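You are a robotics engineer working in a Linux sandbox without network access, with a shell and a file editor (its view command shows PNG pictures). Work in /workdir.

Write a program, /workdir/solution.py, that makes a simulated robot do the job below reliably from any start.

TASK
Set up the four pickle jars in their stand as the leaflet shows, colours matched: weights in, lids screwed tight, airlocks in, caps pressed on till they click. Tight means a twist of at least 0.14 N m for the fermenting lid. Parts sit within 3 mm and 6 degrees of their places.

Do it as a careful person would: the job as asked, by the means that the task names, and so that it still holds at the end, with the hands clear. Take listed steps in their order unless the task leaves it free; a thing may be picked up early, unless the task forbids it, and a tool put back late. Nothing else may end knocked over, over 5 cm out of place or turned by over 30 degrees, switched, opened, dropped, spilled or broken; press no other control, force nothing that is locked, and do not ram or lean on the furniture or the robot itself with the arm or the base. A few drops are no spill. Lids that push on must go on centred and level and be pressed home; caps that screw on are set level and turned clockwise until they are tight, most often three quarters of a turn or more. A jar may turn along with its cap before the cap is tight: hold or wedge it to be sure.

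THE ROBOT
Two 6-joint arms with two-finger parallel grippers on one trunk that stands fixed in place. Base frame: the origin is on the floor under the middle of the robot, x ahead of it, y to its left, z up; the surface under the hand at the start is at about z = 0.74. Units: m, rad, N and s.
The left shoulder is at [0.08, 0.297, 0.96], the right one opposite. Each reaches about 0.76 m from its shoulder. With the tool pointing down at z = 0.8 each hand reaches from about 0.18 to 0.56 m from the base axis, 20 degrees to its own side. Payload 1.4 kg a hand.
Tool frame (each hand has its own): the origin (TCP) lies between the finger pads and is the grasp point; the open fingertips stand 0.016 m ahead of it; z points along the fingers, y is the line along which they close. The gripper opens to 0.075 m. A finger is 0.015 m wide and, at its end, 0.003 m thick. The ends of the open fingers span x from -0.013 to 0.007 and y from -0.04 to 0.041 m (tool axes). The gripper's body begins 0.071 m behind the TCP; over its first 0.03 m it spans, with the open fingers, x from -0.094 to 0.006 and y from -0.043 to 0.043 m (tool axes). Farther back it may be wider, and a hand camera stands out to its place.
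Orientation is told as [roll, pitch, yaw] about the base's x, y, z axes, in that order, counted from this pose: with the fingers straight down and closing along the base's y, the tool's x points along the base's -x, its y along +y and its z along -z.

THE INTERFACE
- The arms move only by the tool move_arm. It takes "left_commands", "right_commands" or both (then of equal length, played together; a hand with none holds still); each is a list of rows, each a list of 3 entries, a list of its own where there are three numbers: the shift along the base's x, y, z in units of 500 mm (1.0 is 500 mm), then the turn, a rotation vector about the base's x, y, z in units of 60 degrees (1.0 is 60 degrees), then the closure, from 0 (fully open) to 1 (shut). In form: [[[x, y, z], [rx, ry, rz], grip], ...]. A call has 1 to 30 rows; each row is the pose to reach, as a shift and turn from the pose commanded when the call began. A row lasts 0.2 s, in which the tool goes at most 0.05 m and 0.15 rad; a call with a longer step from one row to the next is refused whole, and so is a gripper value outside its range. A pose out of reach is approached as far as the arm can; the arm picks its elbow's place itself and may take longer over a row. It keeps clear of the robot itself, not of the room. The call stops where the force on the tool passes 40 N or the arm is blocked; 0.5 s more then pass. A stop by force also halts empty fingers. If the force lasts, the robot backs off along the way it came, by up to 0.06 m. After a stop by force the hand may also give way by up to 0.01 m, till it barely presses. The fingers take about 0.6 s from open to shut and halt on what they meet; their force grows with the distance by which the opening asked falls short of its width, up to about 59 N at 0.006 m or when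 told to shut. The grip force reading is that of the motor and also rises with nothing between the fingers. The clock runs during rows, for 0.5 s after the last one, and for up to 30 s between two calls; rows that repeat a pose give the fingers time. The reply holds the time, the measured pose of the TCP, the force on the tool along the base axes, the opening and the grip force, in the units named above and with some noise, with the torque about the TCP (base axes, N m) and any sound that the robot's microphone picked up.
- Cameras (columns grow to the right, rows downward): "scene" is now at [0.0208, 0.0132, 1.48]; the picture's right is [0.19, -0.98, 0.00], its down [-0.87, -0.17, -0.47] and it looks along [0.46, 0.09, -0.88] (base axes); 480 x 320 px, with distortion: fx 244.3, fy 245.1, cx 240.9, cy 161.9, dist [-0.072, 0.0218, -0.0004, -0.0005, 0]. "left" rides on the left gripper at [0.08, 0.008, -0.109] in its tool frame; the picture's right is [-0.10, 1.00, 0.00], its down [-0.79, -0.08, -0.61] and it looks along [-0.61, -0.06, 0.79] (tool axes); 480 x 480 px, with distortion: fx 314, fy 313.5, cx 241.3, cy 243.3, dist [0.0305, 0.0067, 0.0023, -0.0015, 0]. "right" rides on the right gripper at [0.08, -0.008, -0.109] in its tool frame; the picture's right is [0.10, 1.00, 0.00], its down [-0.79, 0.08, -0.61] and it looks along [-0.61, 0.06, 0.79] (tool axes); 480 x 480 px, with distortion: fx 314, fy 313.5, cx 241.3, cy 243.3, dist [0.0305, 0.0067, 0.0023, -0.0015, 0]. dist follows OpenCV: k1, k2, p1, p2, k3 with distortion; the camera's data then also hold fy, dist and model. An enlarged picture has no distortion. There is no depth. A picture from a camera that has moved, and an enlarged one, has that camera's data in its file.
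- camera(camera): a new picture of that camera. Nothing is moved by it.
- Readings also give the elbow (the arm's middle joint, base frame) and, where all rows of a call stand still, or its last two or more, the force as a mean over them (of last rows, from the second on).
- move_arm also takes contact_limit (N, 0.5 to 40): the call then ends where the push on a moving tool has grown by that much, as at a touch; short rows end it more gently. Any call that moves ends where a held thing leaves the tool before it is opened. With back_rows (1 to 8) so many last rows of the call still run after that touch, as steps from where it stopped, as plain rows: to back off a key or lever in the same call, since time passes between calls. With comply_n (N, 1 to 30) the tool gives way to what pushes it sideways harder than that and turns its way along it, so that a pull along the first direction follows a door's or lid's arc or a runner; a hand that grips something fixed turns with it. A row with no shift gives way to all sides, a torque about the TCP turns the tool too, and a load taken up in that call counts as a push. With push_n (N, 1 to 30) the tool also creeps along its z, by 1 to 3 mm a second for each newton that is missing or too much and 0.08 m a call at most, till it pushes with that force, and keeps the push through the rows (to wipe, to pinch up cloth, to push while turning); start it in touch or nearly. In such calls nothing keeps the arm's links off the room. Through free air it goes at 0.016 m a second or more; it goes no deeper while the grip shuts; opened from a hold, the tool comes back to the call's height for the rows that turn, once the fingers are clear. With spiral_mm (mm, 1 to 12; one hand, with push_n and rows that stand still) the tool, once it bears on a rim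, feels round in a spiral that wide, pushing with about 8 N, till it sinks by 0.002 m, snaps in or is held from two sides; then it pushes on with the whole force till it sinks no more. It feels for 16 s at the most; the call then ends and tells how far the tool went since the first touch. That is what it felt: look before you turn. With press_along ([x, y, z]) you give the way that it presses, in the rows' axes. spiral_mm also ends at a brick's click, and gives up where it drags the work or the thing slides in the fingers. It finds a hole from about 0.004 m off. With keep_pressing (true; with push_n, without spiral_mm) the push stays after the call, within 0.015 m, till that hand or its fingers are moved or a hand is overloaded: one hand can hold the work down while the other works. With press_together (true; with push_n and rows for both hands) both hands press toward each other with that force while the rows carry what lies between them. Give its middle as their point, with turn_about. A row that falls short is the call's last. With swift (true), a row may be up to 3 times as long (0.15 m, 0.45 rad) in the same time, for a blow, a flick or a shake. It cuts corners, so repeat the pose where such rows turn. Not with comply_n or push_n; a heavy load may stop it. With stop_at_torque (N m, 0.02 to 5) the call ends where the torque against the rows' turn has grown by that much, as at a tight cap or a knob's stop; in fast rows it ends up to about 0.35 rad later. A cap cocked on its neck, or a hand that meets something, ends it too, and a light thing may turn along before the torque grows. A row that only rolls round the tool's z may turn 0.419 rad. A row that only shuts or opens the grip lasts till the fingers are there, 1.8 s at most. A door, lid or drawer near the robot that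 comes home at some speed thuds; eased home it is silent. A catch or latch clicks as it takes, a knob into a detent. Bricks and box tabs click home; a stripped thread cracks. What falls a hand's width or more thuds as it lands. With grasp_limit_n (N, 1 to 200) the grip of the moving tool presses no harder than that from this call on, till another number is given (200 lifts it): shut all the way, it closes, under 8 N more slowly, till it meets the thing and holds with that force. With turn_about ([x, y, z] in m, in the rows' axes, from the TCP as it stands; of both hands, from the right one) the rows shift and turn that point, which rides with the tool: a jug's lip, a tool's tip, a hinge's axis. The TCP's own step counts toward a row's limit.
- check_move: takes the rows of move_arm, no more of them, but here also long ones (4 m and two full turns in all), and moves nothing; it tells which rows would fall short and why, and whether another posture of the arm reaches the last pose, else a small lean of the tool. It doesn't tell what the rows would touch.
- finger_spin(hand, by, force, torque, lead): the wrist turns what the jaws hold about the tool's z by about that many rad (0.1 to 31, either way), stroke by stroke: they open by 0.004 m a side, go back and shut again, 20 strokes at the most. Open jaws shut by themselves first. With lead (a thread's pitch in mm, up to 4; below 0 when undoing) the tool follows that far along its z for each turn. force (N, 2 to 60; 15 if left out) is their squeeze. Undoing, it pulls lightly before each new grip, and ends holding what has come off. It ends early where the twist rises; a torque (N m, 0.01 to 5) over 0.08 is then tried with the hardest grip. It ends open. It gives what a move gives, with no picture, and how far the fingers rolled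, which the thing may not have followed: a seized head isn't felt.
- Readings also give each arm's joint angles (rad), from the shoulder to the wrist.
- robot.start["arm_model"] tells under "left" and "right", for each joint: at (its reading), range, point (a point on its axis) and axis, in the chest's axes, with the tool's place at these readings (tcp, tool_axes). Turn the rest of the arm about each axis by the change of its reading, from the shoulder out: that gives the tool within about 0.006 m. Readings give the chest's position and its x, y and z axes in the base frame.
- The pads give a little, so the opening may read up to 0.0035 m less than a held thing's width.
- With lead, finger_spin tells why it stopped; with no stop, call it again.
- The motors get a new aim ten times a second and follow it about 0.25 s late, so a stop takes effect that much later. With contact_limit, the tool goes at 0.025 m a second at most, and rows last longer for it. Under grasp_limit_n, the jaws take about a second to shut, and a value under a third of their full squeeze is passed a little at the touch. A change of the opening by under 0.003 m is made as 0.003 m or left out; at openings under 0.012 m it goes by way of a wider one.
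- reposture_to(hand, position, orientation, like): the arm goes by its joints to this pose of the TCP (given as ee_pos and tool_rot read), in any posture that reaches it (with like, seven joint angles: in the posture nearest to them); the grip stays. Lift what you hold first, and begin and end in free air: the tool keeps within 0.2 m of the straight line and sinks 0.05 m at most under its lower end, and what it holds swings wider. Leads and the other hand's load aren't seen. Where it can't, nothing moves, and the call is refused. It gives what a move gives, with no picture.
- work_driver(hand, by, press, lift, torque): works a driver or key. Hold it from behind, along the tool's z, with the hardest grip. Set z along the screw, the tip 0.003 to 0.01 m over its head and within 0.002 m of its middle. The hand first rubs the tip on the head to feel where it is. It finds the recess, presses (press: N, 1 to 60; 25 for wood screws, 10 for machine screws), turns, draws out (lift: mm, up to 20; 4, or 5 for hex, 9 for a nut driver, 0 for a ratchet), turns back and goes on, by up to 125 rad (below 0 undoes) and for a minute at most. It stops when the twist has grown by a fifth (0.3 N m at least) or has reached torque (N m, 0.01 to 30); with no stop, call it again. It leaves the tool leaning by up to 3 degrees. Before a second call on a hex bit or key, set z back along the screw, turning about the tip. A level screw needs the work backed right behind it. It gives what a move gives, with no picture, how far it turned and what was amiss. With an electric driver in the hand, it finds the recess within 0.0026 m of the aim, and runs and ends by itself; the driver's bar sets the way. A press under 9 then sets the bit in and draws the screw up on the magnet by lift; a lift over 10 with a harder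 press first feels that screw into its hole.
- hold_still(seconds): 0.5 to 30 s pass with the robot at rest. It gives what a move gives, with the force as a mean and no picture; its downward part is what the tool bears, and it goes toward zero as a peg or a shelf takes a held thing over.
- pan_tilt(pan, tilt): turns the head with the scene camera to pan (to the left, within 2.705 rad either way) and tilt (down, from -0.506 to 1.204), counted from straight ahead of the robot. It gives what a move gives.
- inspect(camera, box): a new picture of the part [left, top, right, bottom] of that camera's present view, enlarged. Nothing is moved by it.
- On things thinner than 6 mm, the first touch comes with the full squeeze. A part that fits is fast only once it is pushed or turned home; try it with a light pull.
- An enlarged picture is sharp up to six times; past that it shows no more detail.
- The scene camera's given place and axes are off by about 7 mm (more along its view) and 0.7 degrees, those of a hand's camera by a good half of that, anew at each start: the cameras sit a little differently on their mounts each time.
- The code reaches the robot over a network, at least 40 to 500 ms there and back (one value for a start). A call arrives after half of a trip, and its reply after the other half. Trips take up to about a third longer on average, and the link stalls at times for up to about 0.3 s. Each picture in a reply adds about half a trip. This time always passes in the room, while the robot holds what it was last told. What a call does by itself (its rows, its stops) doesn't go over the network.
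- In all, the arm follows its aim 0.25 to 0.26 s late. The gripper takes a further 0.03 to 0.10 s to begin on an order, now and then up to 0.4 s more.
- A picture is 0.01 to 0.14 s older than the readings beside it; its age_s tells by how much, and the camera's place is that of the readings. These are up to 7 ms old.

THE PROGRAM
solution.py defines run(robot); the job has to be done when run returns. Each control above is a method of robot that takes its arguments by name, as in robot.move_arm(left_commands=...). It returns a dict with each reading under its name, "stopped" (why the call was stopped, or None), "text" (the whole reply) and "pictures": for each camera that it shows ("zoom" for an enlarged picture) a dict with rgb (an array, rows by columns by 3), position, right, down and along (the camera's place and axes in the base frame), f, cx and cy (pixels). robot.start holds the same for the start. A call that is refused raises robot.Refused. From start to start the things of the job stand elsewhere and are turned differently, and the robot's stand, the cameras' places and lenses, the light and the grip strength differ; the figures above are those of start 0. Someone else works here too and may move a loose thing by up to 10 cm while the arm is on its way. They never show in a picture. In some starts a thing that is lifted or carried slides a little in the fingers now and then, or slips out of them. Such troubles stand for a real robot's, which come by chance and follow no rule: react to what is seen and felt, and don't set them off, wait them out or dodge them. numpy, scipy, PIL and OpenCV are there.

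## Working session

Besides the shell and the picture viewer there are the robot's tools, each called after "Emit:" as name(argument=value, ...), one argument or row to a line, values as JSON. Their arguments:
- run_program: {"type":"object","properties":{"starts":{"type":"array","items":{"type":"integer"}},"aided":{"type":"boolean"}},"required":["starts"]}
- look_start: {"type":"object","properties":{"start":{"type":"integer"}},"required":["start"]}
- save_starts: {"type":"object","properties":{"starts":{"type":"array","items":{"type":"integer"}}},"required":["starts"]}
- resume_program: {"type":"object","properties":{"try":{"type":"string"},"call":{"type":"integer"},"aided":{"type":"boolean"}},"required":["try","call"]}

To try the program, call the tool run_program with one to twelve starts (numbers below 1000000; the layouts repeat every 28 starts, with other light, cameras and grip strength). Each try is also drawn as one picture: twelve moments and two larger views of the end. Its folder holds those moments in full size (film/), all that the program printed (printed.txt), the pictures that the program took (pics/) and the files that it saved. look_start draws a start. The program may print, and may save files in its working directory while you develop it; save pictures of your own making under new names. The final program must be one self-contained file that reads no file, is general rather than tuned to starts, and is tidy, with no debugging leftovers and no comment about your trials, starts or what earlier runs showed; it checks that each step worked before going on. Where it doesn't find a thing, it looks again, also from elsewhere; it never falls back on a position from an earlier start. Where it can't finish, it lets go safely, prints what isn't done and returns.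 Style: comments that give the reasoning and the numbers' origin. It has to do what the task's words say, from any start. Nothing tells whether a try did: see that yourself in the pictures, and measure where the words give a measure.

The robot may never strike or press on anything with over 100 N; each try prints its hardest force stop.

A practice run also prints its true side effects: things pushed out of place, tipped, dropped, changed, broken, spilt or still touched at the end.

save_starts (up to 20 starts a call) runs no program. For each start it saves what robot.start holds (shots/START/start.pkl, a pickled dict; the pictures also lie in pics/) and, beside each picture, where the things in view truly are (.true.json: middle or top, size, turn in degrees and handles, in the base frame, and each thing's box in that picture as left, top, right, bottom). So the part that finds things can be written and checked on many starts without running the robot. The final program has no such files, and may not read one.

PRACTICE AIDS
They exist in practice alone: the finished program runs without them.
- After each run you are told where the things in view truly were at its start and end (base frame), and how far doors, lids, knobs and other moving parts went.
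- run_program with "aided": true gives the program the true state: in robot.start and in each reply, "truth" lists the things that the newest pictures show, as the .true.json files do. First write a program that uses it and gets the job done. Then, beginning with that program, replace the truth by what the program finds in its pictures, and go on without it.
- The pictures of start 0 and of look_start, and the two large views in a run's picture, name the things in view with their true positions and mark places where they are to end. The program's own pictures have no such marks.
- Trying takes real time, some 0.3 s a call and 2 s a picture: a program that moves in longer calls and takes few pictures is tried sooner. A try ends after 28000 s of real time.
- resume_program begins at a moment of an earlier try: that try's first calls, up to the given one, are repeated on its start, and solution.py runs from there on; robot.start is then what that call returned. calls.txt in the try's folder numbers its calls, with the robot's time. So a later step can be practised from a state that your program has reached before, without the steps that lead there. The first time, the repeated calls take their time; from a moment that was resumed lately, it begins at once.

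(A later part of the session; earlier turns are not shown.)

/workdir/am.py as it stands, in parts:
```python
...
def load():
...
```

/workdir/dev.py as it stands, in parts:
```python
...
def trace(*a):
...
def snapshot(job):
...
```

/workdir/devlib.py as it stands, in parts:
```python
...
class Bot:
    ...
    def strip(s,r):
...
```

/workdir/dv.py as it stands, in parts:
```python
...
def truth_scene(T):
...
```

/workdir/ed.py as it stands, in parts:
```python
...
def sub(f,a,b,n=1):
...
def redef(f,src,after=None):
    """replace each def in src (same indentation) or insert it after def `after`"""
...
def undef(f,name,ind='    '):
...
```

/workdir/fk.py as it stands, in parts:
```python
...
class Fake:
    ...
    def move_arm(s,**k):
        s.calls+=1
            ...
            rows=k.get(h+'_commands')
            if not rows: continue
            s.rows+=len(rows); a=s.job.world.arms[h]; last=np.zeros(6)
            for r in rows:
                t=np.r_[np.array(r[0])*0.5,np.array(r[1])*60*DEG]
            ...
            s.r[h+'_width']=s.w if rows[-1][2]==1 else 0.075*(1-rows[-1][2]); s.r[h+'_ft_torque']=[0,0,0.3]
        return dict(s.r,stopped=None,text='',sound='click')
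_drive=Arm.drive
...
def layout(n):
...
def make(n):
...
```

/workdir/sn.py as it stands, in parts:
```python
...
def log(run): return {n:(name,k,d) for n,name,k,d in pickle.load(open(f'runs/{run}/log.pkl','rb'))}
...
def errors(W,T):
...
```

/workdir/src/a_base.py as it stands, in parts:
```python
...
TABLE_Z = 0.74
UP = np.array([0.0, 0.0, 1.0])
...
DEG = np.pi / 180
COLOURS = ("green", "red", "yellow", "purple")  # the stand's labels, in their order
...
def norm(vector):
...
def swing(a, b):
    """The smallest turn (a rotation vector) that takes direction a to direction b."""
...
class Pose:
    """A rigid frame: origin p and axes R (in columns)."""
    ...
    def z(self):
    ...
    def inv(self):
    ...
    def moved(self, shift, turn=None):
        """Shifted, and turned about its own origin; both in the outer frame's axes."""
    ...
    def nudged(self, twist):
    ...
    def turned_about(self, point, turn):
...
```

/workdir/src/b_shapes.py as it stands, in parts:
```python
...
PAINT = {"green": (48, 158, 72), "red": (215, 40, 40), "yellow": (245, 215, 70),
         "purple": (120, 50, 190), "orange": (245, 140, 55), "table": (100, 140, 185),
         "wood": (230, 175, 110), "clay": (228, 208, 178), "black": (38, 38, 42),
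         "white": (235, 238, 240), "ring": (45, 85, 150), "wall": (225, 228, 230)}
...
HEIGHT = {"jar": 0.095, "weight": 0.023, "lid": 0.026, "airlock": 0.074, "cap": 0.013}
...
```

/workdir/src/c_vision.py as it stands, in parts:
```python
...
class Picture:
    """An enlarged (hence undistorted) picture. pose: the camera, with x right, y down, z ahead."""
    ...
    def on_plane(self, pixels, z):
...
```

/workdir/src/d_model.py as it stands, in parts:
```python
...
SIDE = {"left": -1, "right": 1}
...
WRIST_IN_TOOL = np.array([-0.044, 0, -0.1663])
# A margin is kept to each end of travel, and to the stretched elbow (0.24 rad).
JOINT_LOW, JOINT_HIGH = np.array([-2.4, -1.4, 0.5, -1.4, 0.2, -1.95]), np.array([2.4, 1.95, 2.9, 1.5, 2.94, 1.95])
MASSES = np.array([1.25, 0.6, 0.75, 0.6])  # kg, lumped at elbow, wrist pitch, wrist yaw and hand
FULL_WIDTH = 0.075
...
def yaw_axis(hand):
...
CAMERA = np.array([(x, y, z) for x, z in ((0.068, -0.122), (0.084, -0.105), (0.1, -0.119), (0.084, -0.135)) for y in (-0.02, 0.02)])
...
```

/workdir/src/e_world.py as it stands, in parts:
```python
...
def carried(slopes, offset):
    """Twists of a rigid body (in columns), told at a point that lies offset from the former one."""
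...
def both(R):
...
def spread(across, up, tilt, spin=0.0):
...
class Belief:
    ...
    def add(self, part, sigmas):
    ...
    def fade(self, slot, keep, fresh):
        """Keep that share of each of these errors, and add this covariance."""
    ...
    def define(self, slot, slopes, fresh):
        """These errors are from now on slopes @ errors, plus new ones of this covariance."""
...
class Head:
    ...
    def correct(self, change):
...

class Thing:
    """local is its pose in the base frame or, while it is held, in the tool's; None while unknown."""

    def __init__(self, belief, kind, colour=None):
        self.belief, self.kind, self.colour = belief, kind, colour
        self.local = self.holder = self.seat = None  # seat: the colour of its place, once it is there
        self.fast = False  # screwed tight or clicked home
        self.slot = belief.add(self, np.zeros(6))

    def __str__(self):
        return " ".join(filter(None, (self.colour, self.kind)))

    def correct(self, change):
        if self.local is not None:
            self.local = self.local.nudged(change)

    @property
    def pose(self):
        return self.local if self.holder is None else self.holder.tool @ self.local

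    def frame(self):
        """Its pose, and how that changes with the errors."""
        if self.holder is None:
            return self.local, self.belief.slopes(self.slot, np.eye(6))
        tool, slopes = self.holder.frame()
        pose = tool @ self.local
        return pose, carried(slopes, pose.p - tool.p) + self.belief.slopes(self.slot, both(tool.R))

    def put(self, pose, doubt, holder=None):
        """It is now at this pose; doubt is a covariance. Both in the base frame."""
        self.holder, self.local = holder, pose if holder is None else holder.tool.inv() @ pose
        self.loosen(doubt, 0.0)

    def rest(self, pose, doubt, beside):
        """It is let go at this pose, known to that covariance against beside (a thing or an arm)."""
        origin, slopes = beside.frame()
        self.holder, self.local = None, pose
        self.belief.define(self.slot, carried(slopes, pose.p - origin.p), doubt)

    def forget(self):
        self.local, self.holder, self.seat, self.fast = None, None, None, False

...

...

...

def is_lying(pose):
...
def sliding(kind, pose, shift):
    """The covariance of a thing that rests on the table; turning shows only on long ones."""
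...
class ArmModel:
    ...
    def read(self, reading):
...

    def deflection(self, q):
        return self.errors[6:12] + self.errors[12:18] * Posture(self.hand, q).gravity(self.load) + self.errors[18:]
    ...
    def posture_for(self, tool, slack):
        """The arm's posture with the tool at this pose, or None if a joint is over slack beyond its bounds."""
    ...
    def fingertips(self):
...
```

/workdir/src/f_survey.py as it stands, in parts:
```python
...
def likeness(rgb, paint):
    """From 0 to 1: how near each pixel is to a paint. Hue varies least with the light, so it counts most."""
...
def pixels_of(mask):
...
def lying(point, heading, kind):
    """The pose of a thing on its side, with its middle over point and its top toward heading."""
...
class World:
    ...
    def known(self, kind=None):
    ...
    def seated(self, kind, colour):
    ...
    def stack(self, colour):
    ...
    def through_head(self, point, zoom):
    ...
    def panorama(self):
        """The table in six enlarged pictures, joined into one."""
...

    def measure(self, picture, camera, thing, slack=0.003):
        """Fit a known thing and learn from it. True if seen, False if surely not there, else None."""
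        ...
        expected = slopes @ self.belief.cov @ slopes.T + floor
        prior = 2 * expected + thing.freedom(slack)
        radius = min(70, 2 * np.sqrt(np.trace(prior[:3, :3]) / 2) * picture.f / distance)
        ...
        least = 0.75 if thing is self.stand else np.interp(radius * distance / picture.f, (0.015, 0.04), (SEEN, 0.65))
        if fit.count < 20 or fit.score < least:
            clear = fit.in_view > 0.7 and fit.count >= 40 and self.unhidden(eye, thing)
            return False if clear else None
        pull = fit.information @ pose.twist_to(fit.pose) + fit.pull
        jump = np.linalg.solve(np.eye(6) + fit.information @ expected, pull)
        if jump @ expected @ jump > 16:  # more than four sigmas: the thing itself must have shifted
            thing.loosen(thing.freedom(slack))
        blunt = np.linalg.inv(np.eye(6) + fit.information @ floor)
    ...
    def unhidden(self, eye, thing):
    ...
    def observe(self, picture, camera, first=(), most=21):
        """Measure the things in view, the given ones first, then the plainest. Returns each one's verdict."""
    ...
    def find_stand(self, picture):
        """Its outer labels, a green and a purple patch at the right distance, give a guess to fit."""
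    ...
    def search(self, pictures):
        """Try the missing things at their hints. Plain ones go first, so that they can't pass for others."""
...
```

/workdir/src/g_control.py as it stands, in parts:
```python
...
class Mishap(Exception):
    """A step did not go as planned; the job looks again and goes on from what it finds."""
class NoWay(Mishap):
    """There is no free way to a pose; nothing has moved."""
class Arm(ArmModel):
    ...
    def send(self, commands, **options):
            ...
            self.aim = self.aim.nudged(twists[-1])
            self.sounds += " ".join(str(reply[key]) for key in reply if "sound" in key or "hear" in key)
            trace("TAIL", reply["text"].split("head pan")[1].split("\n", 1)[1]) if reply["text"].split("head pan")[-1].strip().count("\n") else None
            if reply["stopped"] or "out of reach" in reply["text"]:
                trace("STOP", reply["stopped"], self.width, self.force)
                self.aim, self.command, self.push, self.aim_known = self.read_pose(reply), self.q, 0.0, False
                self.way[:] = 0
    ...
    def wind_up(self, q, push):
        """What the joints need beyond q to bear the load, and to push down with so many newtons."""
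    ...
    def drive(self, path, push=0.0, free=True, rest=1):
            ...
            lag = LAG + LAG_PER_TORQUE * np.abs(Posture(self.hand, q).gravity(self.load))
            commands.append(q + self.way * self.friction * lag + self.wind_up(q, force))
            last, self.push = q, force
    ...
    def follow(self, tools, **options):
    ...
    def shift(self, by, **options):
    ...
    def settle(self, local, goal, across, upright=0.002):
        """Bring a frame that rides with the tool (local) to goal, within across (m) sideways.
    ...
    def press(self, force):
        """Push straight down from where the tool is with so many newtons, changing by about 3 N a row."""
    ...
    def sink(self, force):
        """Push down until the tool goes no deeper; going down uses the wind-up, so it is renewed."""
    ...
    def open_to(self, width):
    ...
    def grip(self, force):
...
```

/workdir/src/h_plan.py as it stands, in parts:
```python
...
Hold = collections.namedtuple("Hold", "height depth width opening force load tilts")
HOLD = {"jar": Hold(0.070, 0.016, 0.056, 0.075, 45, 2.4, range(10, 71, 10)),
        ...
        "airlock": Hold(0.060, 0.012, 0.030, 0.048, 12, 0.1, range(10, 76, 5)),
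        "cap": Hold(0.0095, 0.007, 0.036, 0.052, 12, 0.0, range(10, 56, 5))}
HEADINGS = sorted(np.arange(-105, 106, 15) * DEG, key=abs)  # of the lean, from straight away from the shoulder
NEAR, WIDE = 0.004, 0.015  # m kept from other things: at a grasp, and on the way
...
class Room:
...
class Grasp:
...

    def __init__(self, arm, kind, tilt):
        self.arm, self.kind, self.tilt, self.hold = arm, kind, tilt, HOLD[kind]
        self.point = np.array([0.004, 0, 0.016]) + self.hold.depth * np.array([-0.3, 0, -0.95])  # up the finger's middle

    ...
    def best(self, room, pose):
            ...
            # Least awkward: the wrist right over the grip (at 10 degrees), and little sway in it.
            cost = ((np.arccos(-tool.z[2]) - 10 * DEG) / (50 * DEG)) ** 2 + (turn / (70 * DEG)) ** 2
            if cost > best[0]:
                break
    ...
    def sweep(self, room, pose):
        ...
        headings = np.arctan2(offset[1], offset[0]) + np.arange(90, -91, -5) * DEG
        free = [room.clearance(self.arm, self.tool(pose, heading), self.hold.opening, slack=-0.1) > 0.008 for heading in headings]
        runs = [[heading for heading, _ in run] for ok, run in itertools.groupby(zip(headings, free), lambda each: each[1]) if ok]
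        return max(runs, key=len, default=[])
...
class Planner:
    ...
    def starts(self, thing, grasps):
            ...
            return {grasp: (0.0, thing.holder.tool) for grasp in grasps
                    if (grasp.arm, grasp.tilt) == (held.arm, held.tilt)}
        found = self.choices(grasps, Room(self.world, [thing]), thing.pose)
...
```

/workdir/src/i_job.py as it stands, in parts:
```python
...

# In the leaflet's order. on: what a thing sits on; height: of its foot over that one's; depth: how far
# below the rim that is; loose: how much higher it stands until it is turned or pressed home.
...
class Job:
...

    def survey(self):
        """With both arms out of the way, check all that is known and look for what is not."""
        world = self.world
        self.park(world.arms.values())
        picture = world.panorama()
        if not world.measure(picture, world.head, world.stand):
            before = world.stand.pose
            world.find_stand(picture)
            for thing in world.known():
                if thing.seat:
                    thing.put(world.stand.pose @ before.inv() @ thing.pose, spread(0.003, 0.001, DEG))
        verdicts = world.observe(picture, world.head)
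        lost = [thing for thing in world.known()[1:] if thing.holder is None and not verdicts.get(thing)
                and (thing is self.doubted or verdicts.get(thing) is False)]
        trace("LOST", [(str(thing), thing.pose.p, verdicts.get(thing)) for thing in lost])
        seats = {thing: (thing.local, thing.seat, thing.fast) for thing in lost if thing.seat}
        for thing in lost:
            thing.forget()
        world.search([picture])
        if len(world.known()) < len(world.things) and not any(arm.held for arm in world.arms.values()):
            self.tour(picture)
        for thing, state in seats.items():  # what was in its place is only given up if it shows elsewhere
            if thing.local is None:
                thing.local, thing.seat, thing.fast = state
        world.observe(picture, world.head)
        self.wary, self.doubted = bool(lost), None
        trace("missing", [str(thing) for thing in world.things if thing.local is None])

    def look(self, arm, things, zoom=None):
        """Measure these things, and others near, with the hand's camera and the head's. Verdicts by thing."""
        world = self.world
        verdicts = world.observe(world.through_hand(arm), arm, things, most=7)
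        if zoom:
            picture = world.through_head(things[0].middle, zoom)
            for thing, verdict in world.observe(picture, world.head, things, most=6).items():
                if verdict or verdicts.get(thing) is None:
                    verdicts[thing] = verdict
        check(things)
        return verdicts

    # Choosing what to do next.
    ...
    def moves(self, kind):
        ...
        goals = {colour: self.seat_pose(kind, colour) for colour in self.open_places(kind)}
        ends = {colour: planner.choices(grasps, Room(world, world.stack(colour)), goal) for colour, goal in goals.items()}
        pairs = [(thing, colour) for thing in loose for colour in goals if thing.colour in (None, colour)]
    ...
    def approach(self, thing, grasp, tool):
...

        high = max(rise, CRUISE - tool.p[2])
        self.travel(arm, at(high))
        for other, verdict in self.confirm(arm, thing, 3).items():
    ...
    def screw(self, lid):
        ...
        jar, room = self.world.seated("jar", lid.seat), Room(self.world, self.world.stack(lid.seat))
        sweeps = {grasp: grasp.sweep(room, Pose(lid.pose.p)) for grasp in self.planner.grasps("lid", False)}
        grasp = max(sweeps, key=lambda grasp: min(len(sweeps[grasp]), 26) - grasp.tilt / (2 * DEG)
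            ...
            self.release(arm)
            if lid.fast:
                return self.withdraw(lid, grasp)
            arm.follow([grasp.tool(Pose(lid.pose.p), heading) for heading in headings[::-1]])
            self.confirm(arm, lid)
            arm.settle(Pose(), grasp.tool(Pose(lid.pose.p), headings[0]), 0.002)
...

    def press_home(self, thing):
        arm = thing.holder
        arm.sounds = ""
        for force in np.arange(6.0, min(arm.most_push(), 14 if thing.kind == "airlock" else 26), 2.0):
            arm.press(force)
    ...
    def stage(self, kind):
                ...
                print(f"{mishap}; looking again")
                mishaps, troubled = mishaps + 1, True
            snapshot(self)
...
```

```bash
cd /workdir && grep "TRUTH" runs/019_start0/trace.txt | grep "green jar" | cut -c1-20,21-200 | awk '{for(i=1;i<=NF;i++) if($i=="green"&&$(i+1)=="jar"){printf "%s:%s %s %s %s | ", $1,$(i+2),$(i+3),$(i+4),$(i+5)}}' | cut -c1-900; echo; grep "green jar" runs/019_start0/trace.txt | grep -v "TRUTH\|cand\|review" | awk '$1>90 && $1<300' | tr -s ' ' | cut -c1-70 | paste - - | head -24; python3 mont.py /tmp/m.png 2 1.0 runs/019_start0/p0447.jpg runs/019_start0/p0448.jpg; cat src/c_vision.py | sed -n 60,171p
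```

```text
94:[15.9 17.1 0.6] z | 97:[15.9 17.1 0.6] z | 103:[16.9 18.2 0.1] z | 106:[17.1 18.2 0.7] z | 109:[17.3 18. 0.5] z | 115:[16.4 16.2 0.8] z | 122:[16.9 17.4 1.5] z | 163:[16.9 17.7 1.6] z | 166:[16.2 17. 2.2] z | 175:[ 9.9 15.2 -5.3] | 185:[12.3 17.9 -8.2] z | 189:[12.4 17. -8.2] z | 199:[12.5 17. -8.1] z | 203:[12.6 17. -8.2] z | 213:[12.6 18. -9.1] z | 

93 left green jar 197 1.0 0.68 [ 1.8 -2.2 2.1 0. -0.1 -0. ]	94 scene green jar 206 1.0 0.75 [-0.1 0.4 0.3 0.5 0.3 0. ]
97 left green jar 197 1.0 0.64 [1.3 0.4 0.1 0.3 0. 0. ]	103 left green jar 167 0.85 0.71 [ 0.4 -0. -0.2 0.3 0.2 -0. ]
105 left green jar 168 0.85 0.51 [-0.1 0.7 0. 0.8 0.1 -0. ]	106 scene green jar 137 0.65 0.56 [-0.2 -0.3 -0.6 0.5 0.3 0. ]
108 left green jar 167 0.85 0.49 [ 0. 0.4 0.1 0.4 -0. -0. ]	109 scene green jar 138 0.66 0.52 [ 0.4 -0.3 -0.5 -0.1 -0.3 -0. ]
116 REP down green jar [0.5 0.3 1.4]	117 REP sunk green jar [-0.7 0.2 1.2]
121 left green jar 168 1.0 0.58 [ 0.3 -1.1 2.2 -0.1 -0.3 -0. ]	122 scene green jar 173 1.0 0.62 [-0.6 -0.2 0.8 0.6 -0.2 0. ]
122 REP seated green jar [ 0.3 -0.2 2. ] 0.5	151 left green jar 68 0.4 0.73 [-0.8 0.7 0.1 -0.6 0.6 0. ]
152 scene green jar 114 0.67 0.63 [-0.3 0.7 0.2 0.2 -0.1 -0. ]	162 left green jar 158 1.0 0.5 [-0.4 1.4 1.3 1.5 -0.1 0. ]
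163 scene green jar 167 1.0 0.6 [ 0.4 -0.4 -0.2 0.1 -0.2 0. ]	165 left green jar 152 1.0 0.49 [-6.6 1.9 -2.8 0.8 1.8 0. ]
166 scene green jar 156 1.0 0.56 [ 5.9 -2.3 3.3 -0.6 -1.6 -0. ]	174 left green jar 145 1.0 0.48 [-5.9 1.6 -5.4 0.6 1. 0. ]
175 scene green jar 152 1.0 0.47 [-2.1 -2.9 -2.8 0.3 0.8 0. ]	184 left green jar 144 1.0 0.46 [ 2.4 3.7 0.6 -0.1 -0.5 0. ]
185 scene green jar 152 1.0 0.47 [-0.3 -1.1 -1. -0. -0.2 -0. ]	188 left green jar 147 1.0 0.46 [ 0.6 0.9 3.9 -0.3 -0.3 0. ]
189 scene green jar 153 1.0 0.46 [-0.6 -1. -0.6 0.1 -0.1 -0. ]	198 left green jar 147 1.0 0.48 [-0.6 1.1 2.7 -0.4 -0.1 0. ]
199 scene green jar 151 1.0 0.47 [-0.1 -1.4 -1. -0.3 -0.2 -0. ]	202 left green jar 144 1.0 0.47 [ 0.1 1.1 3.5 -0.3 -0.1 -0. ]
203 scene green jar 150 1.0 0.47 [-0.6 -1.1 -1. -0.3 0.2 0. ]	212 left green jar 145 1.0 0.48 [-0.5 1. 3.1 -0.4 0.3 0. ]
213 scene green jar 152 1.0 0.47 [-0.4 -1.2 -0.9 -0.1 0.2 0. ]	215 left green jar 148 1.0 0.44 [ 3.5 3.5 3.3 0.1 -1.4 -0. ]
216 scene green jar 153 1.0 0.45 [-3. -4.6 -4.8 -0.5 1.2 0. ]	230 left green jar 116 0.78 0.39 [-1.5 1.3 4.5 0.4 1.1 0. ]
231 scene green jar 149 1.0 0.52 [-0.7 -0.4 0.3 -0.9 0.5 0. ]	233 left green jar 136 0.94 0.34 [ 0.3 2.1 3.2 1. -0.2 -0. ]
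234 scene green jar 142 0.94 0.48 [ 0.8 0.6 -1.4 0.2 -0.1 0. ]	241 left green jar 130 0.92 0.36 [-0.2 0.8 2.1 0.5 -0.1 -0. ]
242 scene green jar 88 0.58 0.53 [-1.1 -0.8 1.4 -0.5 0.3 -0. ]	246 left green jar 136 0.95 0.37 [ 1.2 -3.1 2.7 -1. -0.9 -0. ]
247 scene green jar 88 0.58 0.52 [-0.9 -0.9 1. -0.6 0.3 -0. ]	249 left green jar 130 0.89 0.35 [-0.2 1.8 2.8 0.3 0.2 -0. ]
250 scene green jar 140 0.93 0.46 [ 0.9 0.3 -1.6 -0.1 0.1 0. ]	252 left green jar 87 0.61 0.7 [ 2.9 5.6 0.6 -0.3 -1.9 0. ]
253 scene green jar 148 1.0 0.55 [-1.4 -3.2 -2.2 1.1 1.7 0. ]	264 scene green jar 146 0.97 0.5 [ 0.5 -2.1 -0.6 -0.6 -0.5 0. ]

    def __init__(self, picture, kind, colour, pose, others, count=70):
        self.picture = picture
        eye = picture.pose.p
        distance = norm(pose.p - eye)
        spacing = 0.005 if kind == "stand" else 2 * np.pi * RADIUS[kind] / count
        spacing = max(spacing, 2.0 * distance / picture.f)
        points, tangents, tags = outline(kind, colour, pose.inv()(eye), spacing)
        world = pose(points)
        pixels = picture.project(world)
        along = picture.project(world + 1e-3 * tangents @ pose.R.T) - pixels
        normals = unit(along)[:, ::-1] * [1, -1]
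        # Rays just either side of each point tell whether it is an edge, and of which colours.
        scene = [(kind, colour, pose)] + others
        step = normals * 1e-4 * picture.f / distance
        sides = np.vstack([pixels + step, pixels - step])
        behind = np.tile(picture.backdrop(picture.on_plane(pixels, TABLE_Z)), (2, 1))
        depth, seen = cast(eye, picture.rays(sides), scene, behind)
        n = len(points)
        change = (seen[:n] - seen[n:]) @ OPPONENT.T
        size = np.linalg.norm(change, axis=1)
        free = np.maximum(depth[:n], depth[n:]) > np.linalg.norm(world - eye, axis=1) - 0.0015
        edge = free & (size > 12) & ((world - eye) @ picture.pose.z > 0.03)
        keep = edge & picture.shows(pixels)
        self.in_view = keep.sum() / max(edge.sum(), 1)
        self.points, self.tangents, self.tags = points[keep], tangents[keep], tags[keep]
        self.change, self.size = unit(change[keep]), size[keep]
        self.normals, self.pixels = normals[keep], pixels[keep]

    def __len__(self):
        return len(self.points)

    def strength(self, difference):
        """How well differences of colour (edges by places by 3) agree with the expected ones."""
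        part = np.einsum("ijk,ik->ij", difference, self.change)
        cosine = part / (np.linalg.norm(difference, axis=2) + 1e-6)
        return np.maximum(part, 0) * np.clip((cosine - 0.3) / 0.5, 0, 1)

    def search(self, radius):
        """The shift (pixels, within radius) at which the picture suits these edges best; its score."""
        stride = int(np.clip(round(radius / 10), 1, 3))
        steps = np.arange(-int(radius / stride), int(radius / stride) + 1) * stride
        shifts = np.stack(np.meshgrid(steps, steps), -1).reshape(-1, 2)
        shifts = shifts[np.hypot(*shifts.T) <= radius]
        at = self.pixels[:, None] + shifts
        across = self.normals[:, None] * (0.8 + stride)
        blur = 0.4 + 0.5 * stride
        strength = self.strength(self.picture.sample(at + across, blur) - self.picture.sample(at - across, blur))
        weight = np.sqrt(self.size)
        score = weight @ np.minimum(strength / (0.4 * self.size[:, None]), 1) / weight.sum()
        best = np.argmax(score)
        return shifts[best].astype(float), float(score[best])

    def measure(self, pose, span):
        """For each edge: its offset along its normal (pixels), a weight, and the change of that
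        offset with a twist of the thing."""
        picture = self.picture
        world = pose(self.points)
        pixels = picture.project(world)
        offsets = np.arange(-span - 1.5, span + 1.6, 0.5)
        at = pixels[:, None] + offsets[:, None] * self.normals[:, None]
        profile = picture.sample(at, 0.8)
        strength = self.strength(profile[:, 4:] - profile[:, :-4])
        offsets = offsets[2:-2]
        middle = strength[:, 1:-1]
        peaks = np.where((middle >= strength[:, :-2]) & (middle > strength[:, 2:]), middle, 0)
        best = np.argmax(peaks * np.exp(-0.5 * (offsets[1:-1] / span) ** 2), 1)
        row = np.arange(len(self))
        a, b, c = (strength[row, best + i] for i in range(3))
        offset = offsets[best + 1] + 0.25 * (a - c) / np.minimum(a - 2 * b + c, -1e-6)
        peak = peaks[row, best]
        weight = np.clip((peak - 0.04 * self.size - 1.5) / 15, 0, 1) * picture.shows(pixels)
        local = (world - picture.pose.p) @ picture.pose.R
        slope = np.c_[self.normals, -(self.normals * local[:, :2]).sum(1) / local[:, 2]]
        slope = slope * (picture.f / local[:, 2:]) @ picture.pose.R.T
        return np.where(weight > 0, offset, 0), weight, np.c_[slope, np.cross(world - pose.p, slope)]


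class Fit:
    """A thing's pose as a picture shows it. prior: the covariance of a twist from the guess."""

    def __init__(self, picture, kind, colour, guess, others, prior, radius):
        self.pose, self.score, self.support, self.count = guess, 0.0, 0.0, 0
        self.information, self.pull = np.zeros((6, 6)), np.zeros(6)
        edges = Edges(picture, kind, colour, guess, others)
        self.in_view = edges.in_view
        if len(edges) < 12:
            return
        firmness = np.linalg.inv(prior + 1e-12 * np.eye(6))
        shift, self.score = edges.search(radius)
        slopes = edges.measure(guess, 1)[2]
        self.step(guess, firmness, edges.normals @ shift, np.full(len(edges), 0.2), slopes)
        coarse = max(3.0, 0.002 * picture.f / norm(guess.p - picture.pose.p))
        for i, span in enumerate((1.5 * coarse, coarse, coarse, 2.5, 2.0, 2.0)):
            if i in (0, 3):
                edges = Edges(picture, kind, colour, self.pose, others)
                if len(edges) < 12:
                    return
            offset, weight, slopes = edges.measure(self.pose, span)
            robust = weight / (1 + (offset / (0.4 * span)) ** 2)
            self.step(guess, firmness, offset, robust, slopes)
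        self.edges, self.offset, self.weight = edges, offset, weight
        self.count, self.in_view = len(edges), edges.in_view
        self.score = edges.search(1.5)[1]
        self.support = float(np.mean((weight > 0.15) & (np.abs(offset) < 1.2)))

    def step(self, guess, firmness, offset, weight, slopes):
        self.information = slopes.T @ (slopes * weight[:, None])
        pull = slopes.T @ (offset * weight)
        twist = np.linalg.solve(self.information + firmness, pull - firmness @ guess.twist_to(self.pose))
        self.pose = self.pose.nudged(twist)
        self.pull = pull - self.information @ twist
```

View /tmp/m.png

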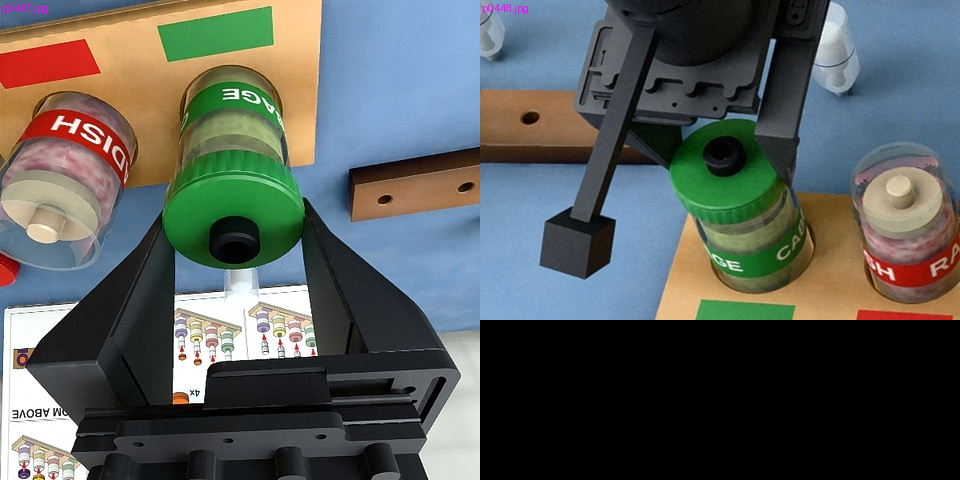

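```bash
cd /workdir
cat > t12.py <<'E'
from fk import *
S=pickle.load(open('shots/0/start.pkl','rb'))
print([np.round(j['range'],3).tolist() for j in S['arm_model']['left']['joints']] if 'joints' in S['arm_model']['left'] else S['arm_model']['left'].keys())
rows=[]
for n in range(28):
    for k,c,p in truth_scene(layout(n)):
        if k=='stand': continue
        m=p(UP*HEIGHT[k]/2); r=min(norm((m-yaw_axis(h))[:2]) for h in SIDE); rows.append((k,round(r,3),n,m[:2].round(3).tolist(),is_lying(p)))
for k in HEIGHT:
    R=sorted([r for r in rows if r[0]==k],key=lambda r:-r[1]); print(k,[(r[1],r[2]) for r in R[:7]],'near',[(r[1],r[2]) for r in R[-2:]])
print([r for r in rows if r[4]])
E
python3 t12.py
```

```text
dict_keys(['at', 'range', 'point', 'axis', 'slides', 'tcp', 'tool_axes'])
jar [(0.695, 15), (0.665, 12), (0.661, 4), (0.651, 9), (0.647, 23), (0.645, 0), (0.643, 17)] near [(0.207, 18), (0.197, 19)]
weight [(0.702, 8), (0.702, 11), (0.69, 22), (0.662, 23), (0.651, 15), (0.636, 14), (0.633, 27)] near [(0.176, 7), (0.173, 7)]
lid [(0.676, 20), (0.653, 1), (0.635, 4), (0.622, 8), (0.615, 13), (0.615, 16), (0.598, 21)] near [(0.194, 18), (0.184, 2)]
airlock [(0.75, 4), (0.727, 27), (0.723, 14), (0.692, 17), (0.668, 9), (0.666, 20), (0.664, 11)] near [(0.233, 0), (0.219, 3)]
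cap [(0.623, 19), (0.622, 12), (0.619, 2), (0.616, 14), (0.592, 27), (0.589, 4), (0.571, 23)] near [(0.222, 0), (0.199, 24)]
[]
```

```bash
cd /workdir && cat > t12.py <<'E'
from fk import *
S=pickle.load(open('shots/0/start.pkl','rb'))
print(np.round(S['arm_model']['left']['range'],3).tolist())
for n in range(28):
    d=pickle.load(open(f'shots/{n}/start.pkl','rb'))['pictures']['scene']
    K=np.array([[d['f'],0,d['cx']],[0,d.get('fy',d['f']),d['cy']],[0,0,1]]); rgb=cv2.undistort(d['rgb'],K,np.array(d['dist'],float))
    P=Picture(dict(d,rgb=rgb)); P.pose=P.told; out=[]
    sc=truth_scene(layout(n)); st=[p for k,c,p in sc if k=='stand'][0]
    for name,h,rad in (('orange',0.013,.015),)+tuple((c,0.016,0.028) for c in COLOURS):
        a=cv2.GaussianBlur(likeness(rgb,PAINT[name]),(0,0),1.2)
        pk=pixels_of((a>0.4)&(a>=cv2.dilate(a,np.ones((11,11))))); 
        for p in P.on_plane(pk,TABLE_Z+h) if len(pk) else []:
            r=min(norm((p-yaw_axis(hh))[:2]) for hh in SIDE)
            if 0.64<r<0.85 and not any(k=='jar' and norm((q.p-p)[:2])<0.09 for k,c,q in sc): out.append(f'{name[0]}{r:.2f}({p[0]:.2f},{p[1]:.2f})')
    if out: print(n,' '.join(out))
E
python3 t12.py
```

```text
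[[-2.583, 3.019], [-1.536, 2.059], [0.0, 0.0], [0.035, 3.054], [-1.536, 1.536], [0.035, 3.107], [-2.059, 2.059]]
1 g0.67(0.68,-0.06)
3 o0.78(0.81,0.07) o0.68(0.72,-0.13) o0.71(0.71,-0.00) r0.78(0.81,0.07) y0.68(0.71,-0.13)
6 o0.81(0.84,-0.09) o0.69(0.75,-0.27)
7 o0.83(0.85,0.05)
9 o0.77(0.83,-0.18)
10 o0.84(0.87,0.09)
13 o0.83(0.88,-0.13)
15 o0.80(0.83,-0.09)
17 o0.83(0.84,0.02)
20 o0.82(0.87,-0.17) g0.67(0.67,-0.03) g0.66(0.67,-0.07) y0.81(0.86,-0.17) y0.64(0.66,0.07)
25 o0.84(0.89,-0.15)
26 o0.84(0.87,0.07)
27 o0.64(0.65,-0.04) y0.64(0.64,-0.04)
```

```bash
cd /workdir && cat > t13.py <<'E'
from fk import *
R,j=make('4'); W=j.world; arm=W.arms['left']
for t in W.known()[1:]: t.forget()
room=Room(W); arm.errors[:]=0; arm.correct(np.zeros(30))
for kind,variants in (('airlock',((.06,.012),(.066,.012),(.066,.006),(.069,.005))),('weight',((.0185,.007),(.0195,.004))),('cap',((.0095,.007),(.0105,.004))),('lid',((.0105,.008),(.012,.004))),('jar',((.07,.016),))):
  for h,d in variants:
    out=[]
    for tilt in range(50,86,5):
        HOLD[kind]=HOLD[kind]._replace(height=h,depth=d); g=Grasp(arm,kind,tilt*DEG); best=0
        for r in np.arange(0.66,0.8,0.002):
            tool=g.tool(Pose(yaw_axis('left')*[1,1,0]+[r,0,TABLE_Z]),0); P=arm.posture_for(tool,0)
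            if P is not None: best=r
        out.append(f'{tilt}:{best:.3f}/{(tool(CAMERA)[:,2].min()-TABLE_Z)*1e3:.0f}')
    print(kind,h,d,' '.join(out))
E
python3 t13.py
```

```text
airlock 0.06 0.012 50:0.688/63 55:0.706/49 60:0.720/36 65:0.734/22 70:0.744/9 75:0.754/-4 80:0.760/-17 85:0.762/-28
airlock 0.066 0.012 50:0.688/69 55:0.706/55 60:0.720/42 65:0.734/28 70:0.746/15 75:0.754/2 80:0.760/-11 85:0.764/-22
airlock 0.066 0.006 50:0.692/74 55:0.708/60 60:0.724/46 65:0.738/32 70:0.750/18 75:0.760/5 80:0.766/-8 85:0.770/-20
airlock 0.069 0.005 50:0.692/78 55:0.710/64 60:0.726/50 65:0.740/36 70:0.750/22 75:0.760/9 80:0.766/-4 85:0.770/-17
weight 0.0185 0.007 50:0.692/26 55:0.708/12 60:0.722/-2 65:0.734/-16 70:0.744/-30 75:0.752/-43 80:0.756/-56 85:0.758/-68
weight 0.0195 0.004 50:0.694/29 55:0.710/15 60:0.726/1 65:0.738/-13 70:0.748/-27 75:0.754/-40 80:0.760/-53 85:0.762/-66
cap 0.0095 0.007 50:0.692/17 55:0.708/3 60:0.722/-11 65:0.734/-25 70:0.744/-39 75:0.750/-52 80:0.754/-65 85:0.756/-77
cap 0.0105 0.004 50:0.694/20 55:0.710/6 60:0.724/-8 65:0.736/-22 70:0.746/-36 75:0.754/-49 80:0.758/-62 85:0.758/-75
lid 0.0105 0.008 50:0.692/17 55:0.708/3 60:0.722/-11 65:0.734/-25 70:0.742/-38 75:0.750/-52 80:0.754/-64 85:0.754/-76
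lid 0.012 0.004 50:0.694/22 55:0.710/8 60:0.724/-7 65:0.736/-21 70:0.746/-34 75:0.754/-48 80:0.758/-61 85:0.760/-73
jar 0.07 0.016 50:0.686/70 55:0.704/56 60:0.718/43 65:0.732/29 70:0.742/16 75:0.750/4 80:0.756/-8 85:0.760/-20
```

```bash
cd /workdir && python3 - <<'E'
from ed import *
redef('e_world.py','''
class Thing:
    """local is its pose in the frame of its parent: the base, the hand that holds it, or what it is seated on."""

    def __init__(self, belief, kind, colour=None):
        self.belief, self.kind, self.colour = belief, kind, colour
        self.slot = belief.add(self, np.zeros(6))
        self.local = self.parent = None  # local is None while the thing is not found
        self.seat, self.fast = None, False  # the colour of its place once it is there; screwed or clicked home

    def __str__(self):
        return " ".join(filter(None, (self.colour, self.kind)))

    def correct(self, change):
        if self.local is not None:
            self.local = self.local.nudged(change)

    @property
    def holder(self):
        return self.parent if isinstance(self.parent, ArmModel) else None

    @property
    def pose(self):
        return self.local if self.parent is None else self.parent.pose @ self.local

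    @property
    def middle(self):
        return self.pose(UP * HEIGHT.get(self.kind, 0.0) / 2)

    def frame(self):
        """Its pose, and how that changes with the errors."""
        if self.parent is None:
            return self.local, self.belief.slopes(self.slot, np.eye(6))
        origin, slopes = self.parent.frame()
        pose = origin @ self.local
        return pose, carried(slopes, pose.p - origin.p) + self.belief.slopes(self.slot, both(origin.R))

    def put(self, pose, doubt, parent=None):
        """It is now at this pose; doubt is the covariance against its parent. Both in the base frame."""
        self.parent, self.local = parent, pose if parent is None else parent.pose.inv() @ pose
        self.loosen(doubt, 0.0)

    def leave(self, pose, doubt):
        """It is let go on the table at this pose, and keeps the errors of the hand that held it."""
        origin, slopes = self.parent.frame()
        self.parent, self.local = None, pose
        self.belief.define(self.slot, carried(slopes, pose.p - origin.p), doubt)

    def forget(self):
        self.local, self.parent, self.seat, self.fast = None, None, None, False

    def loosen(self, doubt, keep=1.0):
        axes = np.eye(6) if self.parent is None else both(self.parent.pose.R)
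        self.belief.fade(self.slot, keep, axes.T @ doubt @ axes)

    def freedom(self):
        """The covariance of the ways in which it can have shifted since it was last seen."""
        if self.parent is None:
            return sliding(self.kind, self.local, 0.003)
        return spread(0.003, 0.003, 2 * DEG) if self.holder else spread(0.0007, 0.0003, 0.3 * DEG)
''')
sub('e_world.py','''    def deflection(self, q):''','''    @property
    def pose(self):
        return self.tool

    def deflection(self, q):''')
sub('f_survey.py','def measure(self, picture, camera, thing, slack=0.003):','def measure(self, picture, camera, thing):')
sub('f_survey.py','thing.freedom(slack)','thing.freedom()',2)
sub('f_survey.py','''        if fit.count < 20 or fit.score < least:
            clear = fit.in_view > 0.7 and fit.count >= 40 and self.unhidden(eye, thing)
''','''        seated = isinstance(thing.parent, Thing)
        if fit.count < 20 or fit.score < least:  # in the stand, glass and neighbours blur a thing's edges
            clear = fit.in_view > 0.7 and fit.count >= 40 and self.unhidden(eye, thing) and not (seated and fit.score > 0.3)
''')
sub('f_survey.py','''        if jump @ expected @ jump > 16:  # more than four sigmas: the thing itself must have shifted
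''','''        if jump @ expected @ jump > 16:  # more than four sigmas: the thing has shifted or, if it can't, the fit is wrong
            if seated:
                return True
''')
sub('d_model.py','''# A margin is kept to each end of travel, and to the stretched elbow (0.24 rad).
JOINT_LOW, JOINT_HIGH = np.array([-2.4, -1.4, 0.5, -1.4, 0.2, -1.95]), np.array([2.4, 1.95, 2.9, 1.5, 2.94, 1.95])
''','''# The ends of travel (the elbow is stretched at 0.24 rad), and the bounds that plans keep to.
END_LOW, END_HIGH = np.array([-2.55, -1.52, 0.28, -1.52, 0.05, -2.04]), np.array([2.55, 2.04, 3.04, 1.525, 3.09, 2.04])
JOINT_LOW, JOINT_HIGH = END_LOW + 0.14, END_HIGH - [0.14, 0.1, 0.14, 0.04, 0.14, 0.1]
''')
sub('g_control.py','commands.append(q + self.way * self.friction * lag + self.wind_up(q, force))','commands.append(np.clip(q + self.way * self.friction * lag + self.wind_up(q, force), END_LOW, END_HIGH))')
sub('g_control.py','''            self.sounds += " ".join(str(reply[key]) for key in reply if "sound" in key or "hear" in key)
            trace("TAIL", reply["text"].split("head pan")[1].split("\\n", 1)[1]) if reply["text"].split("head pan")[-1].strip().count("\\n") else None
''','''            self.sounds += str(reply.get("heard", ""))
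            trace("HEARD", reply["heard"]) if "heard" in reply else None
''')
undef('g_control.py','most_push')
sub('h_plan.py','''        "cap": Hold(0.0095, 0.007, 0.036, 0.052, 12, 0.0, range(10, 56, 5))}
''','''        "cap": Hold(0.0095, 0.007, 0.036, 0.052, 15, 0.0, range(10, 56, 5))}
PRESS = Hold(HEIGHT["cap"], 0.0, 0.0, 0.0, 0, 0.0, range(10, 56, 5))  # shut fingertips on a cap's top
# With the fingers' very ends, and higher up, a hand reaches 15 mm farther: height and depth of such a grip.
STRETCH = {"jar": (0.072, 0.012), "weight": (0.0195, 0.004), "lid": (0.012, 0.004), "airlock": (0.068, 0.005), "cap": (0.0105, 0.004)}
''')
sub('h_plan.py','''    def __init__(self, arm, kind, tilt):
        self.arm, self.kind, self.tilt, self.hold = arm, kind, tilt, HOLD[kind]
''','''    def __init__(self, arm, kind, tilt, hold):
        self.arm, self.kind, self.tilt, self.hold = arm, kind, tilt, hold
        self.firm = hold in (HOLD[kind], PRESS)
''')
sub('h_plan.py','''/ (50 * DEG)) ** 2 + (turn / (70 * DEG)) ** 2
''','''/ (50 * DEG)) ** 2 + (turn / (70 * DEG)) ** 2 + 2 * (not self.firm)
''')
sub('h_plan.py','''        free = [room.clearance(self.arm, self.tool(pose, heading), self.hold.opening, slack=-0.1) > 0.008 for heading in headings]
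''','''        free = [room.clearance(self.arm, tool, self.hold.opening, slack=-0.1) > 0.008
                and self.arm.posture_for(tool.moved(UP * (self.rise(pose) + 0.01)), 0.0) is not None
                for tool in (self.tool(pose, heading) for heading in headings)]
''')
redef('h_plan.py','''
    def grasps(self, kind, on_side=False, hold=None):
        """A thing on its side is gripped across its axis, so the lean from that axis takes other values."""
        usual = hold or HOLD[kind]
        tilts = set(usual.tilts) | (set(range(-135, 136, 15)) - {0, 15, -15} if on_side else set())
        holds = [(tilt, usual) for tilt in sorted(tilts)]
        if hold is None:
            holds += [(tilt, usual._replace(height=STRETCH[kind][0], depth=STRETCH[kind][1])) for tilt in usual.tilts[-2:]]
        return [Grasp(arm, kind, tilt * DEG, each) for arm in self.world.arms.values() for tilt, each in holds]
''')
sub('h_plan.py','''if (grasp.arm, grasp.tilt) == (held.arm, held.tilt)}''','''if (grasp.arm, grasp.tilt, grasp.hold) == (held.arm, held.tilt, held.hold)}''')
s=open('src/i_job.py').read()
a=s.index("# In the leaflet's order."); b=s.index('ASIDE =')
s=s[:a]+'''# In the leaflet's order. on: what a thing sits on; height: of its foot over that one's; depth: how far below
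# the rim that is; loose: how much higher it is let go, or stands until it is home; play: sideways, as a sigma.
Seat = collections.namedtuple("Seat", "on height depth loose play")
SEAT = {"jar": Seat("stand", 0.0105, 0.0155, 0.0, 0.0006), "weight": Seat("jar", 0.069, 0.026, 0.002, 0.0012),
        "lid": Seat("jar", 0.081, 0.014, 0.005, 0.0005), "airlock": Seat("lid", 0.015, 0.011, 0.003, 0.0005),
        "cap": Seat("airlock", 0.0635, 0.0105, 0.002, 0.0005)}
'''+s[b:]
open('src/i_job.py','w').write(s)
sub('i_job.py','ends = {colour: planner.choices(grasps, Room(world, world.stack(colour)), goal) for colour, goal in goals.items()}','''firm = [grasp for grasp in grasps if grasp.firm]
        ends = {colour: planner.choices(firm, Room(world, world.stack(colour)), goal) for colour, goal in goals.items()}''')
sub('i_job.py','''        high = max(rise, CRUISE - tool.p[2])
''','''        high = next((height for height in np.linspace(max(rise, CRUISE - tool.p[2]), rise, 6)
                     if arm.posture_for(at(height), 0.0) is not None), rise)
''')
redef('i_job.py','''
    def survey(self):
        """With both arms out of the way, check all that is known and look for what is not."""
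        world = self.world
        self.park(world.arms.values())
        picture = world.panorama()
        if not world.measure(picture, world.head, world.stand):
            world.find_stand(picture)
        verdicts, lost = world.observe(picture, world.head), []
        for thing in sorted(world.known()[1:], key=lambda thing: list(SEAT).index(thing.kind)):
            verdict = verdicts.get(thing)
            if not thing.holder and (verdict is False or thing.parent in lost or (thing is self.doubted and not verdict)):
                lost.append(thing)
        trace("LOST", [(str(thing), thing.pose.p, verdicts.get(thing)) for thing in lost])
        seats = {thing: (thing.local, thing.parent, thing.seat, thing.fast) for thing in lost if thing.seat}
        for thing in lost:
            thing.forget()
        world.search([picture])
        for thing, state in seats.items():  # what was in its place is only given up if it shows elsewhere
            if thing.local is None and (state[1].seat or state[1] is world.stand):
                thing.local, thing.parent, thing.seat, thing.fast = state
        world.observe(picture, world.head)
        if len(world.known()) < len(world.things) and not any(arm.held for arm in world.arms.values()):
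            self.tour(picture)
        self.wary, self.doubted = bool(lost), None
        trace("missing", [str(thing) for thing in world.things if thing.local is None])

    def release(self, arm):
        """Let go of the held thing, which is in its seat or on the table."""
        thing, pose = arm.held, arm.held.pose
        arm.load = 0.0
        arm.press(0.0)
        arm.open_to(HOLD[thing.kind].width + (0.008 if thing.kind == "weight" else 0.02))
        arm.held = None
        if thing.seat:
            self.assume_seated(thing)
        else:
            pose = lying(thing.middle, np.arctan2(*pose.z[1::-1]), thing.kind) if is_lying(pose) else Pose(np.r_[pose.p[:2], TABLE_Z])
            thing.leave(pose, sliding(thing.kind, pose, 0.002))

    def assume_seated(self, thing):
        seat = SEAT[thing.kind]
        unsure = seat.loose * (thing.kind in ("lid", "cap"))  # pictures have to tell how far down these are
        thing.put(self.seat_pose(thing.kind, thing.seat).moved(UP * unsure / 2), spread(seat.play, 0.0004 + unsure / 2, (0.3 + 300 * unsure) * DEG),
                  self.world.seated(seat.on, thing.seat))

    def withdraw(self, thing, grasp):
        """Lift the hand off a thing, and see that it has stayed."""
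        grasp.arm.shift(UP * (grasp.rise(thing.pose) + 0.01))
        if thing.seat and thing.kind in ("jar", "weight"):
            if self.look(grasp.arm, [thing], 6).get(thing) is False:
                raise Mishap(f"the {thing} has not stayed in its place")
        else:
            self.confirm(grasp.arm, thing, 6)
        trace("REP seated", thing, thing.seat and (self.standoff(thing, thing.seat) * 1e3).round(1), round(np.arccos(min(1.0, thing.local.z[2])) / DEG, 1))

    def sight(self, thing, colour, zoom):
        """Measure the held thing against what it goes into."""
        below, stand = self.world.seated(SEAT[thing.kind].on, colour), self.world.stand
        verdicts = self.look(thing.holder, list(dict.fromkeys([stand, below, thing])), zoom)
        if not verdicts.get(thing):
            raise Mishap(f"the {thing} is not seen in the hand")
        if not verdicts.get(below) and not verdicts.get(stand):
            raise Mishap(f"the {below} is not where it was")

    def centre(self, weight):
        """The jar leaves a weight 3 mm of play, so it is let go in the very middle."""
        arm = weight.holder
        arm.settle(weight.local, Pose(self.seat_pose("weight", weight.seat)(UP * SEAT["weight"].loose), weight.pose.R), 0.0005, 0.0015)
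        trace("REP centred", (self.standoff(weight, weight.seat) * 1e3).round(1))

    def twist(self, arm, axis, angle, push):
        """Turn the tool clockwise about an upright axis, while its push down grows to so many newtons."""
        level = arm.tool
        if arm.held:
            pose = arm.held.pose
            level = level.turned_about(pose.p, swing(pose.z, UP)).moved((axis - pose.p) * [1, 1, 0])
        count = int(np.ceil(max(abs(angle) / (4.5 * DEG), abs(push - arm.push) / 3 + 2)))
        pushes = np.minimum(push, arm.push + 3.0 * np.arange(1, count + 1))
        arm.follow([level.turned_about(axis, -UP * angle * (i + 1) / count) for i in range(count)], push=pushes, free=False)

    def click(self, cap):
        """Press a cap home with the shut fingertips. A still arm that pushes so hard would count as blocked,
        so the hand turns to and fro a little."""
        found = self.planner.choices(self.planner.grasps("cap", hold=PRESS), Room(self.world, self.world.stack(cap.seat)), cap.pose)
        if not found:
            raise NoWay("no hand has room to press the cap")
        grasp = min(found, key=lambda grasp: found[grasp][0] + 0.5 * self.planner.distrust(cap, grasp))
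        arm = grasp.arm
        trace("PLAN click", grasp)
        self.planner.tried.append((cap, grasp))
        self.approach(cap, grasp, found[grasp][1].moved(UP * 0.006))
        arm.point, arm.sounds = grasp.point, ""
        arm.shift(-UP * 0.006, free=False)
        arm.sink(5.0)
        for i, push in enumerate((10.0, 14.0, 18.0, 22.0, 26.0, 29.0)):
            self.twist(arm, cap.pose.p, (-1) ** i * 12 * DEG, push)
            trace("REP click", push, ((arm.tool(grasp.point) - cap.pose(UP * HEIGHT["cap"])) * 1e3).round(1), arm.force, arm.sounds)
            cap.fast = "snap" in arm.sounds or "click" in arm.sounds
            if cap.fast:
                break
        arm.press(0.0)
        self.assume_seated(cap)
        self.withdraw(cap, grasp)
        if not cap.fast:
            raise Mishap("the cap has not clicked")

    def step(self, kind):
        """One carry, or the finishing of a thing that is loosely in its place."""
        for colour in self.open_places(kind):
            self.doubted = self.world.seated(kind, colour)
            if self.doubted:
                return self.screw(self.doubted) if kind == "lid" else self.click(self.doubted)
        thing, colour, leg = next((move for move in self.moves(kind) if move[2]), (None,) * 3)
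        if leg is None:
            raise NoWay(f"no {kind} is found that can be brought to its place")
        trace("PLAN", thing, thing.pose.p, colour, leg.grasp, leg.grasp.firm, round(leg.cost, 2), leg.final)
        arm, self.doubted = leg.grasp.arm, thing
        self.planner.tried.append((thing, leg.grasp))
        if not arm.held:
            self.approach(thing, leg.grasp, leg.pick)
            self.take(thing, leg.grasp)
            arm.shift(UP * LIFT)
            self.confirm(arm, thing)
        if leg.final:
            arm.sounds = ""
            self.insert(thing, colour, leg)
            if kind == "weight":
                self.centre(thing)
            elif kind == "airlock":
                arm.sink(9.0)
            thing.fast = kind == "cap" and "snap" in arm.sounds
        else:
            self.set_down(thing, leg)
        self.release(arm)
        self.withdraw(thing, leg.grasp)
''',after='release')
undef('i_job.py','press_home')
sub('i_job.py','picture = world.through_head(things[0].middle, zoom)','picture = world.through_head(things[-1].middle, zoom)')
sub('i_job.py','for grasp in self.planner.grasps("lid", False)}','for grasp in self.planner.grasps("lid", hold=HOLD["lid"])}')
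sub('i_job.py','''            if lid.fast:
                return self.withdraw(lid, grasp)
''','''            if lid.fast:
                self.assume_seated(jar)
                return self.withdraw(lid, grasp)
''')
sub('i_job.py','mishaps, troubled = mishaps + 1, True','mishaps, troubled = mishaps + (2 if isinstance(mishap, NoWay) else 1), True')
s=open('fk.py').read().replace("sound='click'","heard='snap' if s.job.world.arms[h0].push>12 else ''").replace("            if not rows: continue\n","            if not rows: continue\n            h0=h\n"); open('fk.py','w').write(s)
from sn import *
L=log('019_start1'); print({(nm,tuple(d['pictures'])) for nm,k,d in L.values()}, [d['heard'] for nm,k,d in L.values() if 'heard' in d])
E
grep -n "^    def " src/i_job.py | awk '{print $3}' | cut -d'(' -f1 | tr '\n' ' '; python3 fk.py 4 8
```

```text
{('start', ('scene', 'right', 'left')), ('move_arm', ()), ('reposture_to', ()), ('inspect', ('zoom',)), ('camera', ('scene',)), ('pan_tilt', ())} ['snap', 'snap', 'snap']
__init__ travel park begin tour survey look done seat_pose standoff open_places moves approach confirm take release assume_seated withdraw tool_for set_down sight insert centre twist click screw step get_clear stage 4 jL20 jR20 jR50 jL50 wL15 wL15 wL20 wL30 lL20 sL10 lR45 sL10 aL15 aL20 cR35 sL25 | 219 1804 7s
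8 jL10 jL20 jL40 jR50 wL15 wL20 wL25 wL55 lL20 sL20 lL45 sL10 aL20 aL25 cR40 sL25 | 216 1673 7s
```

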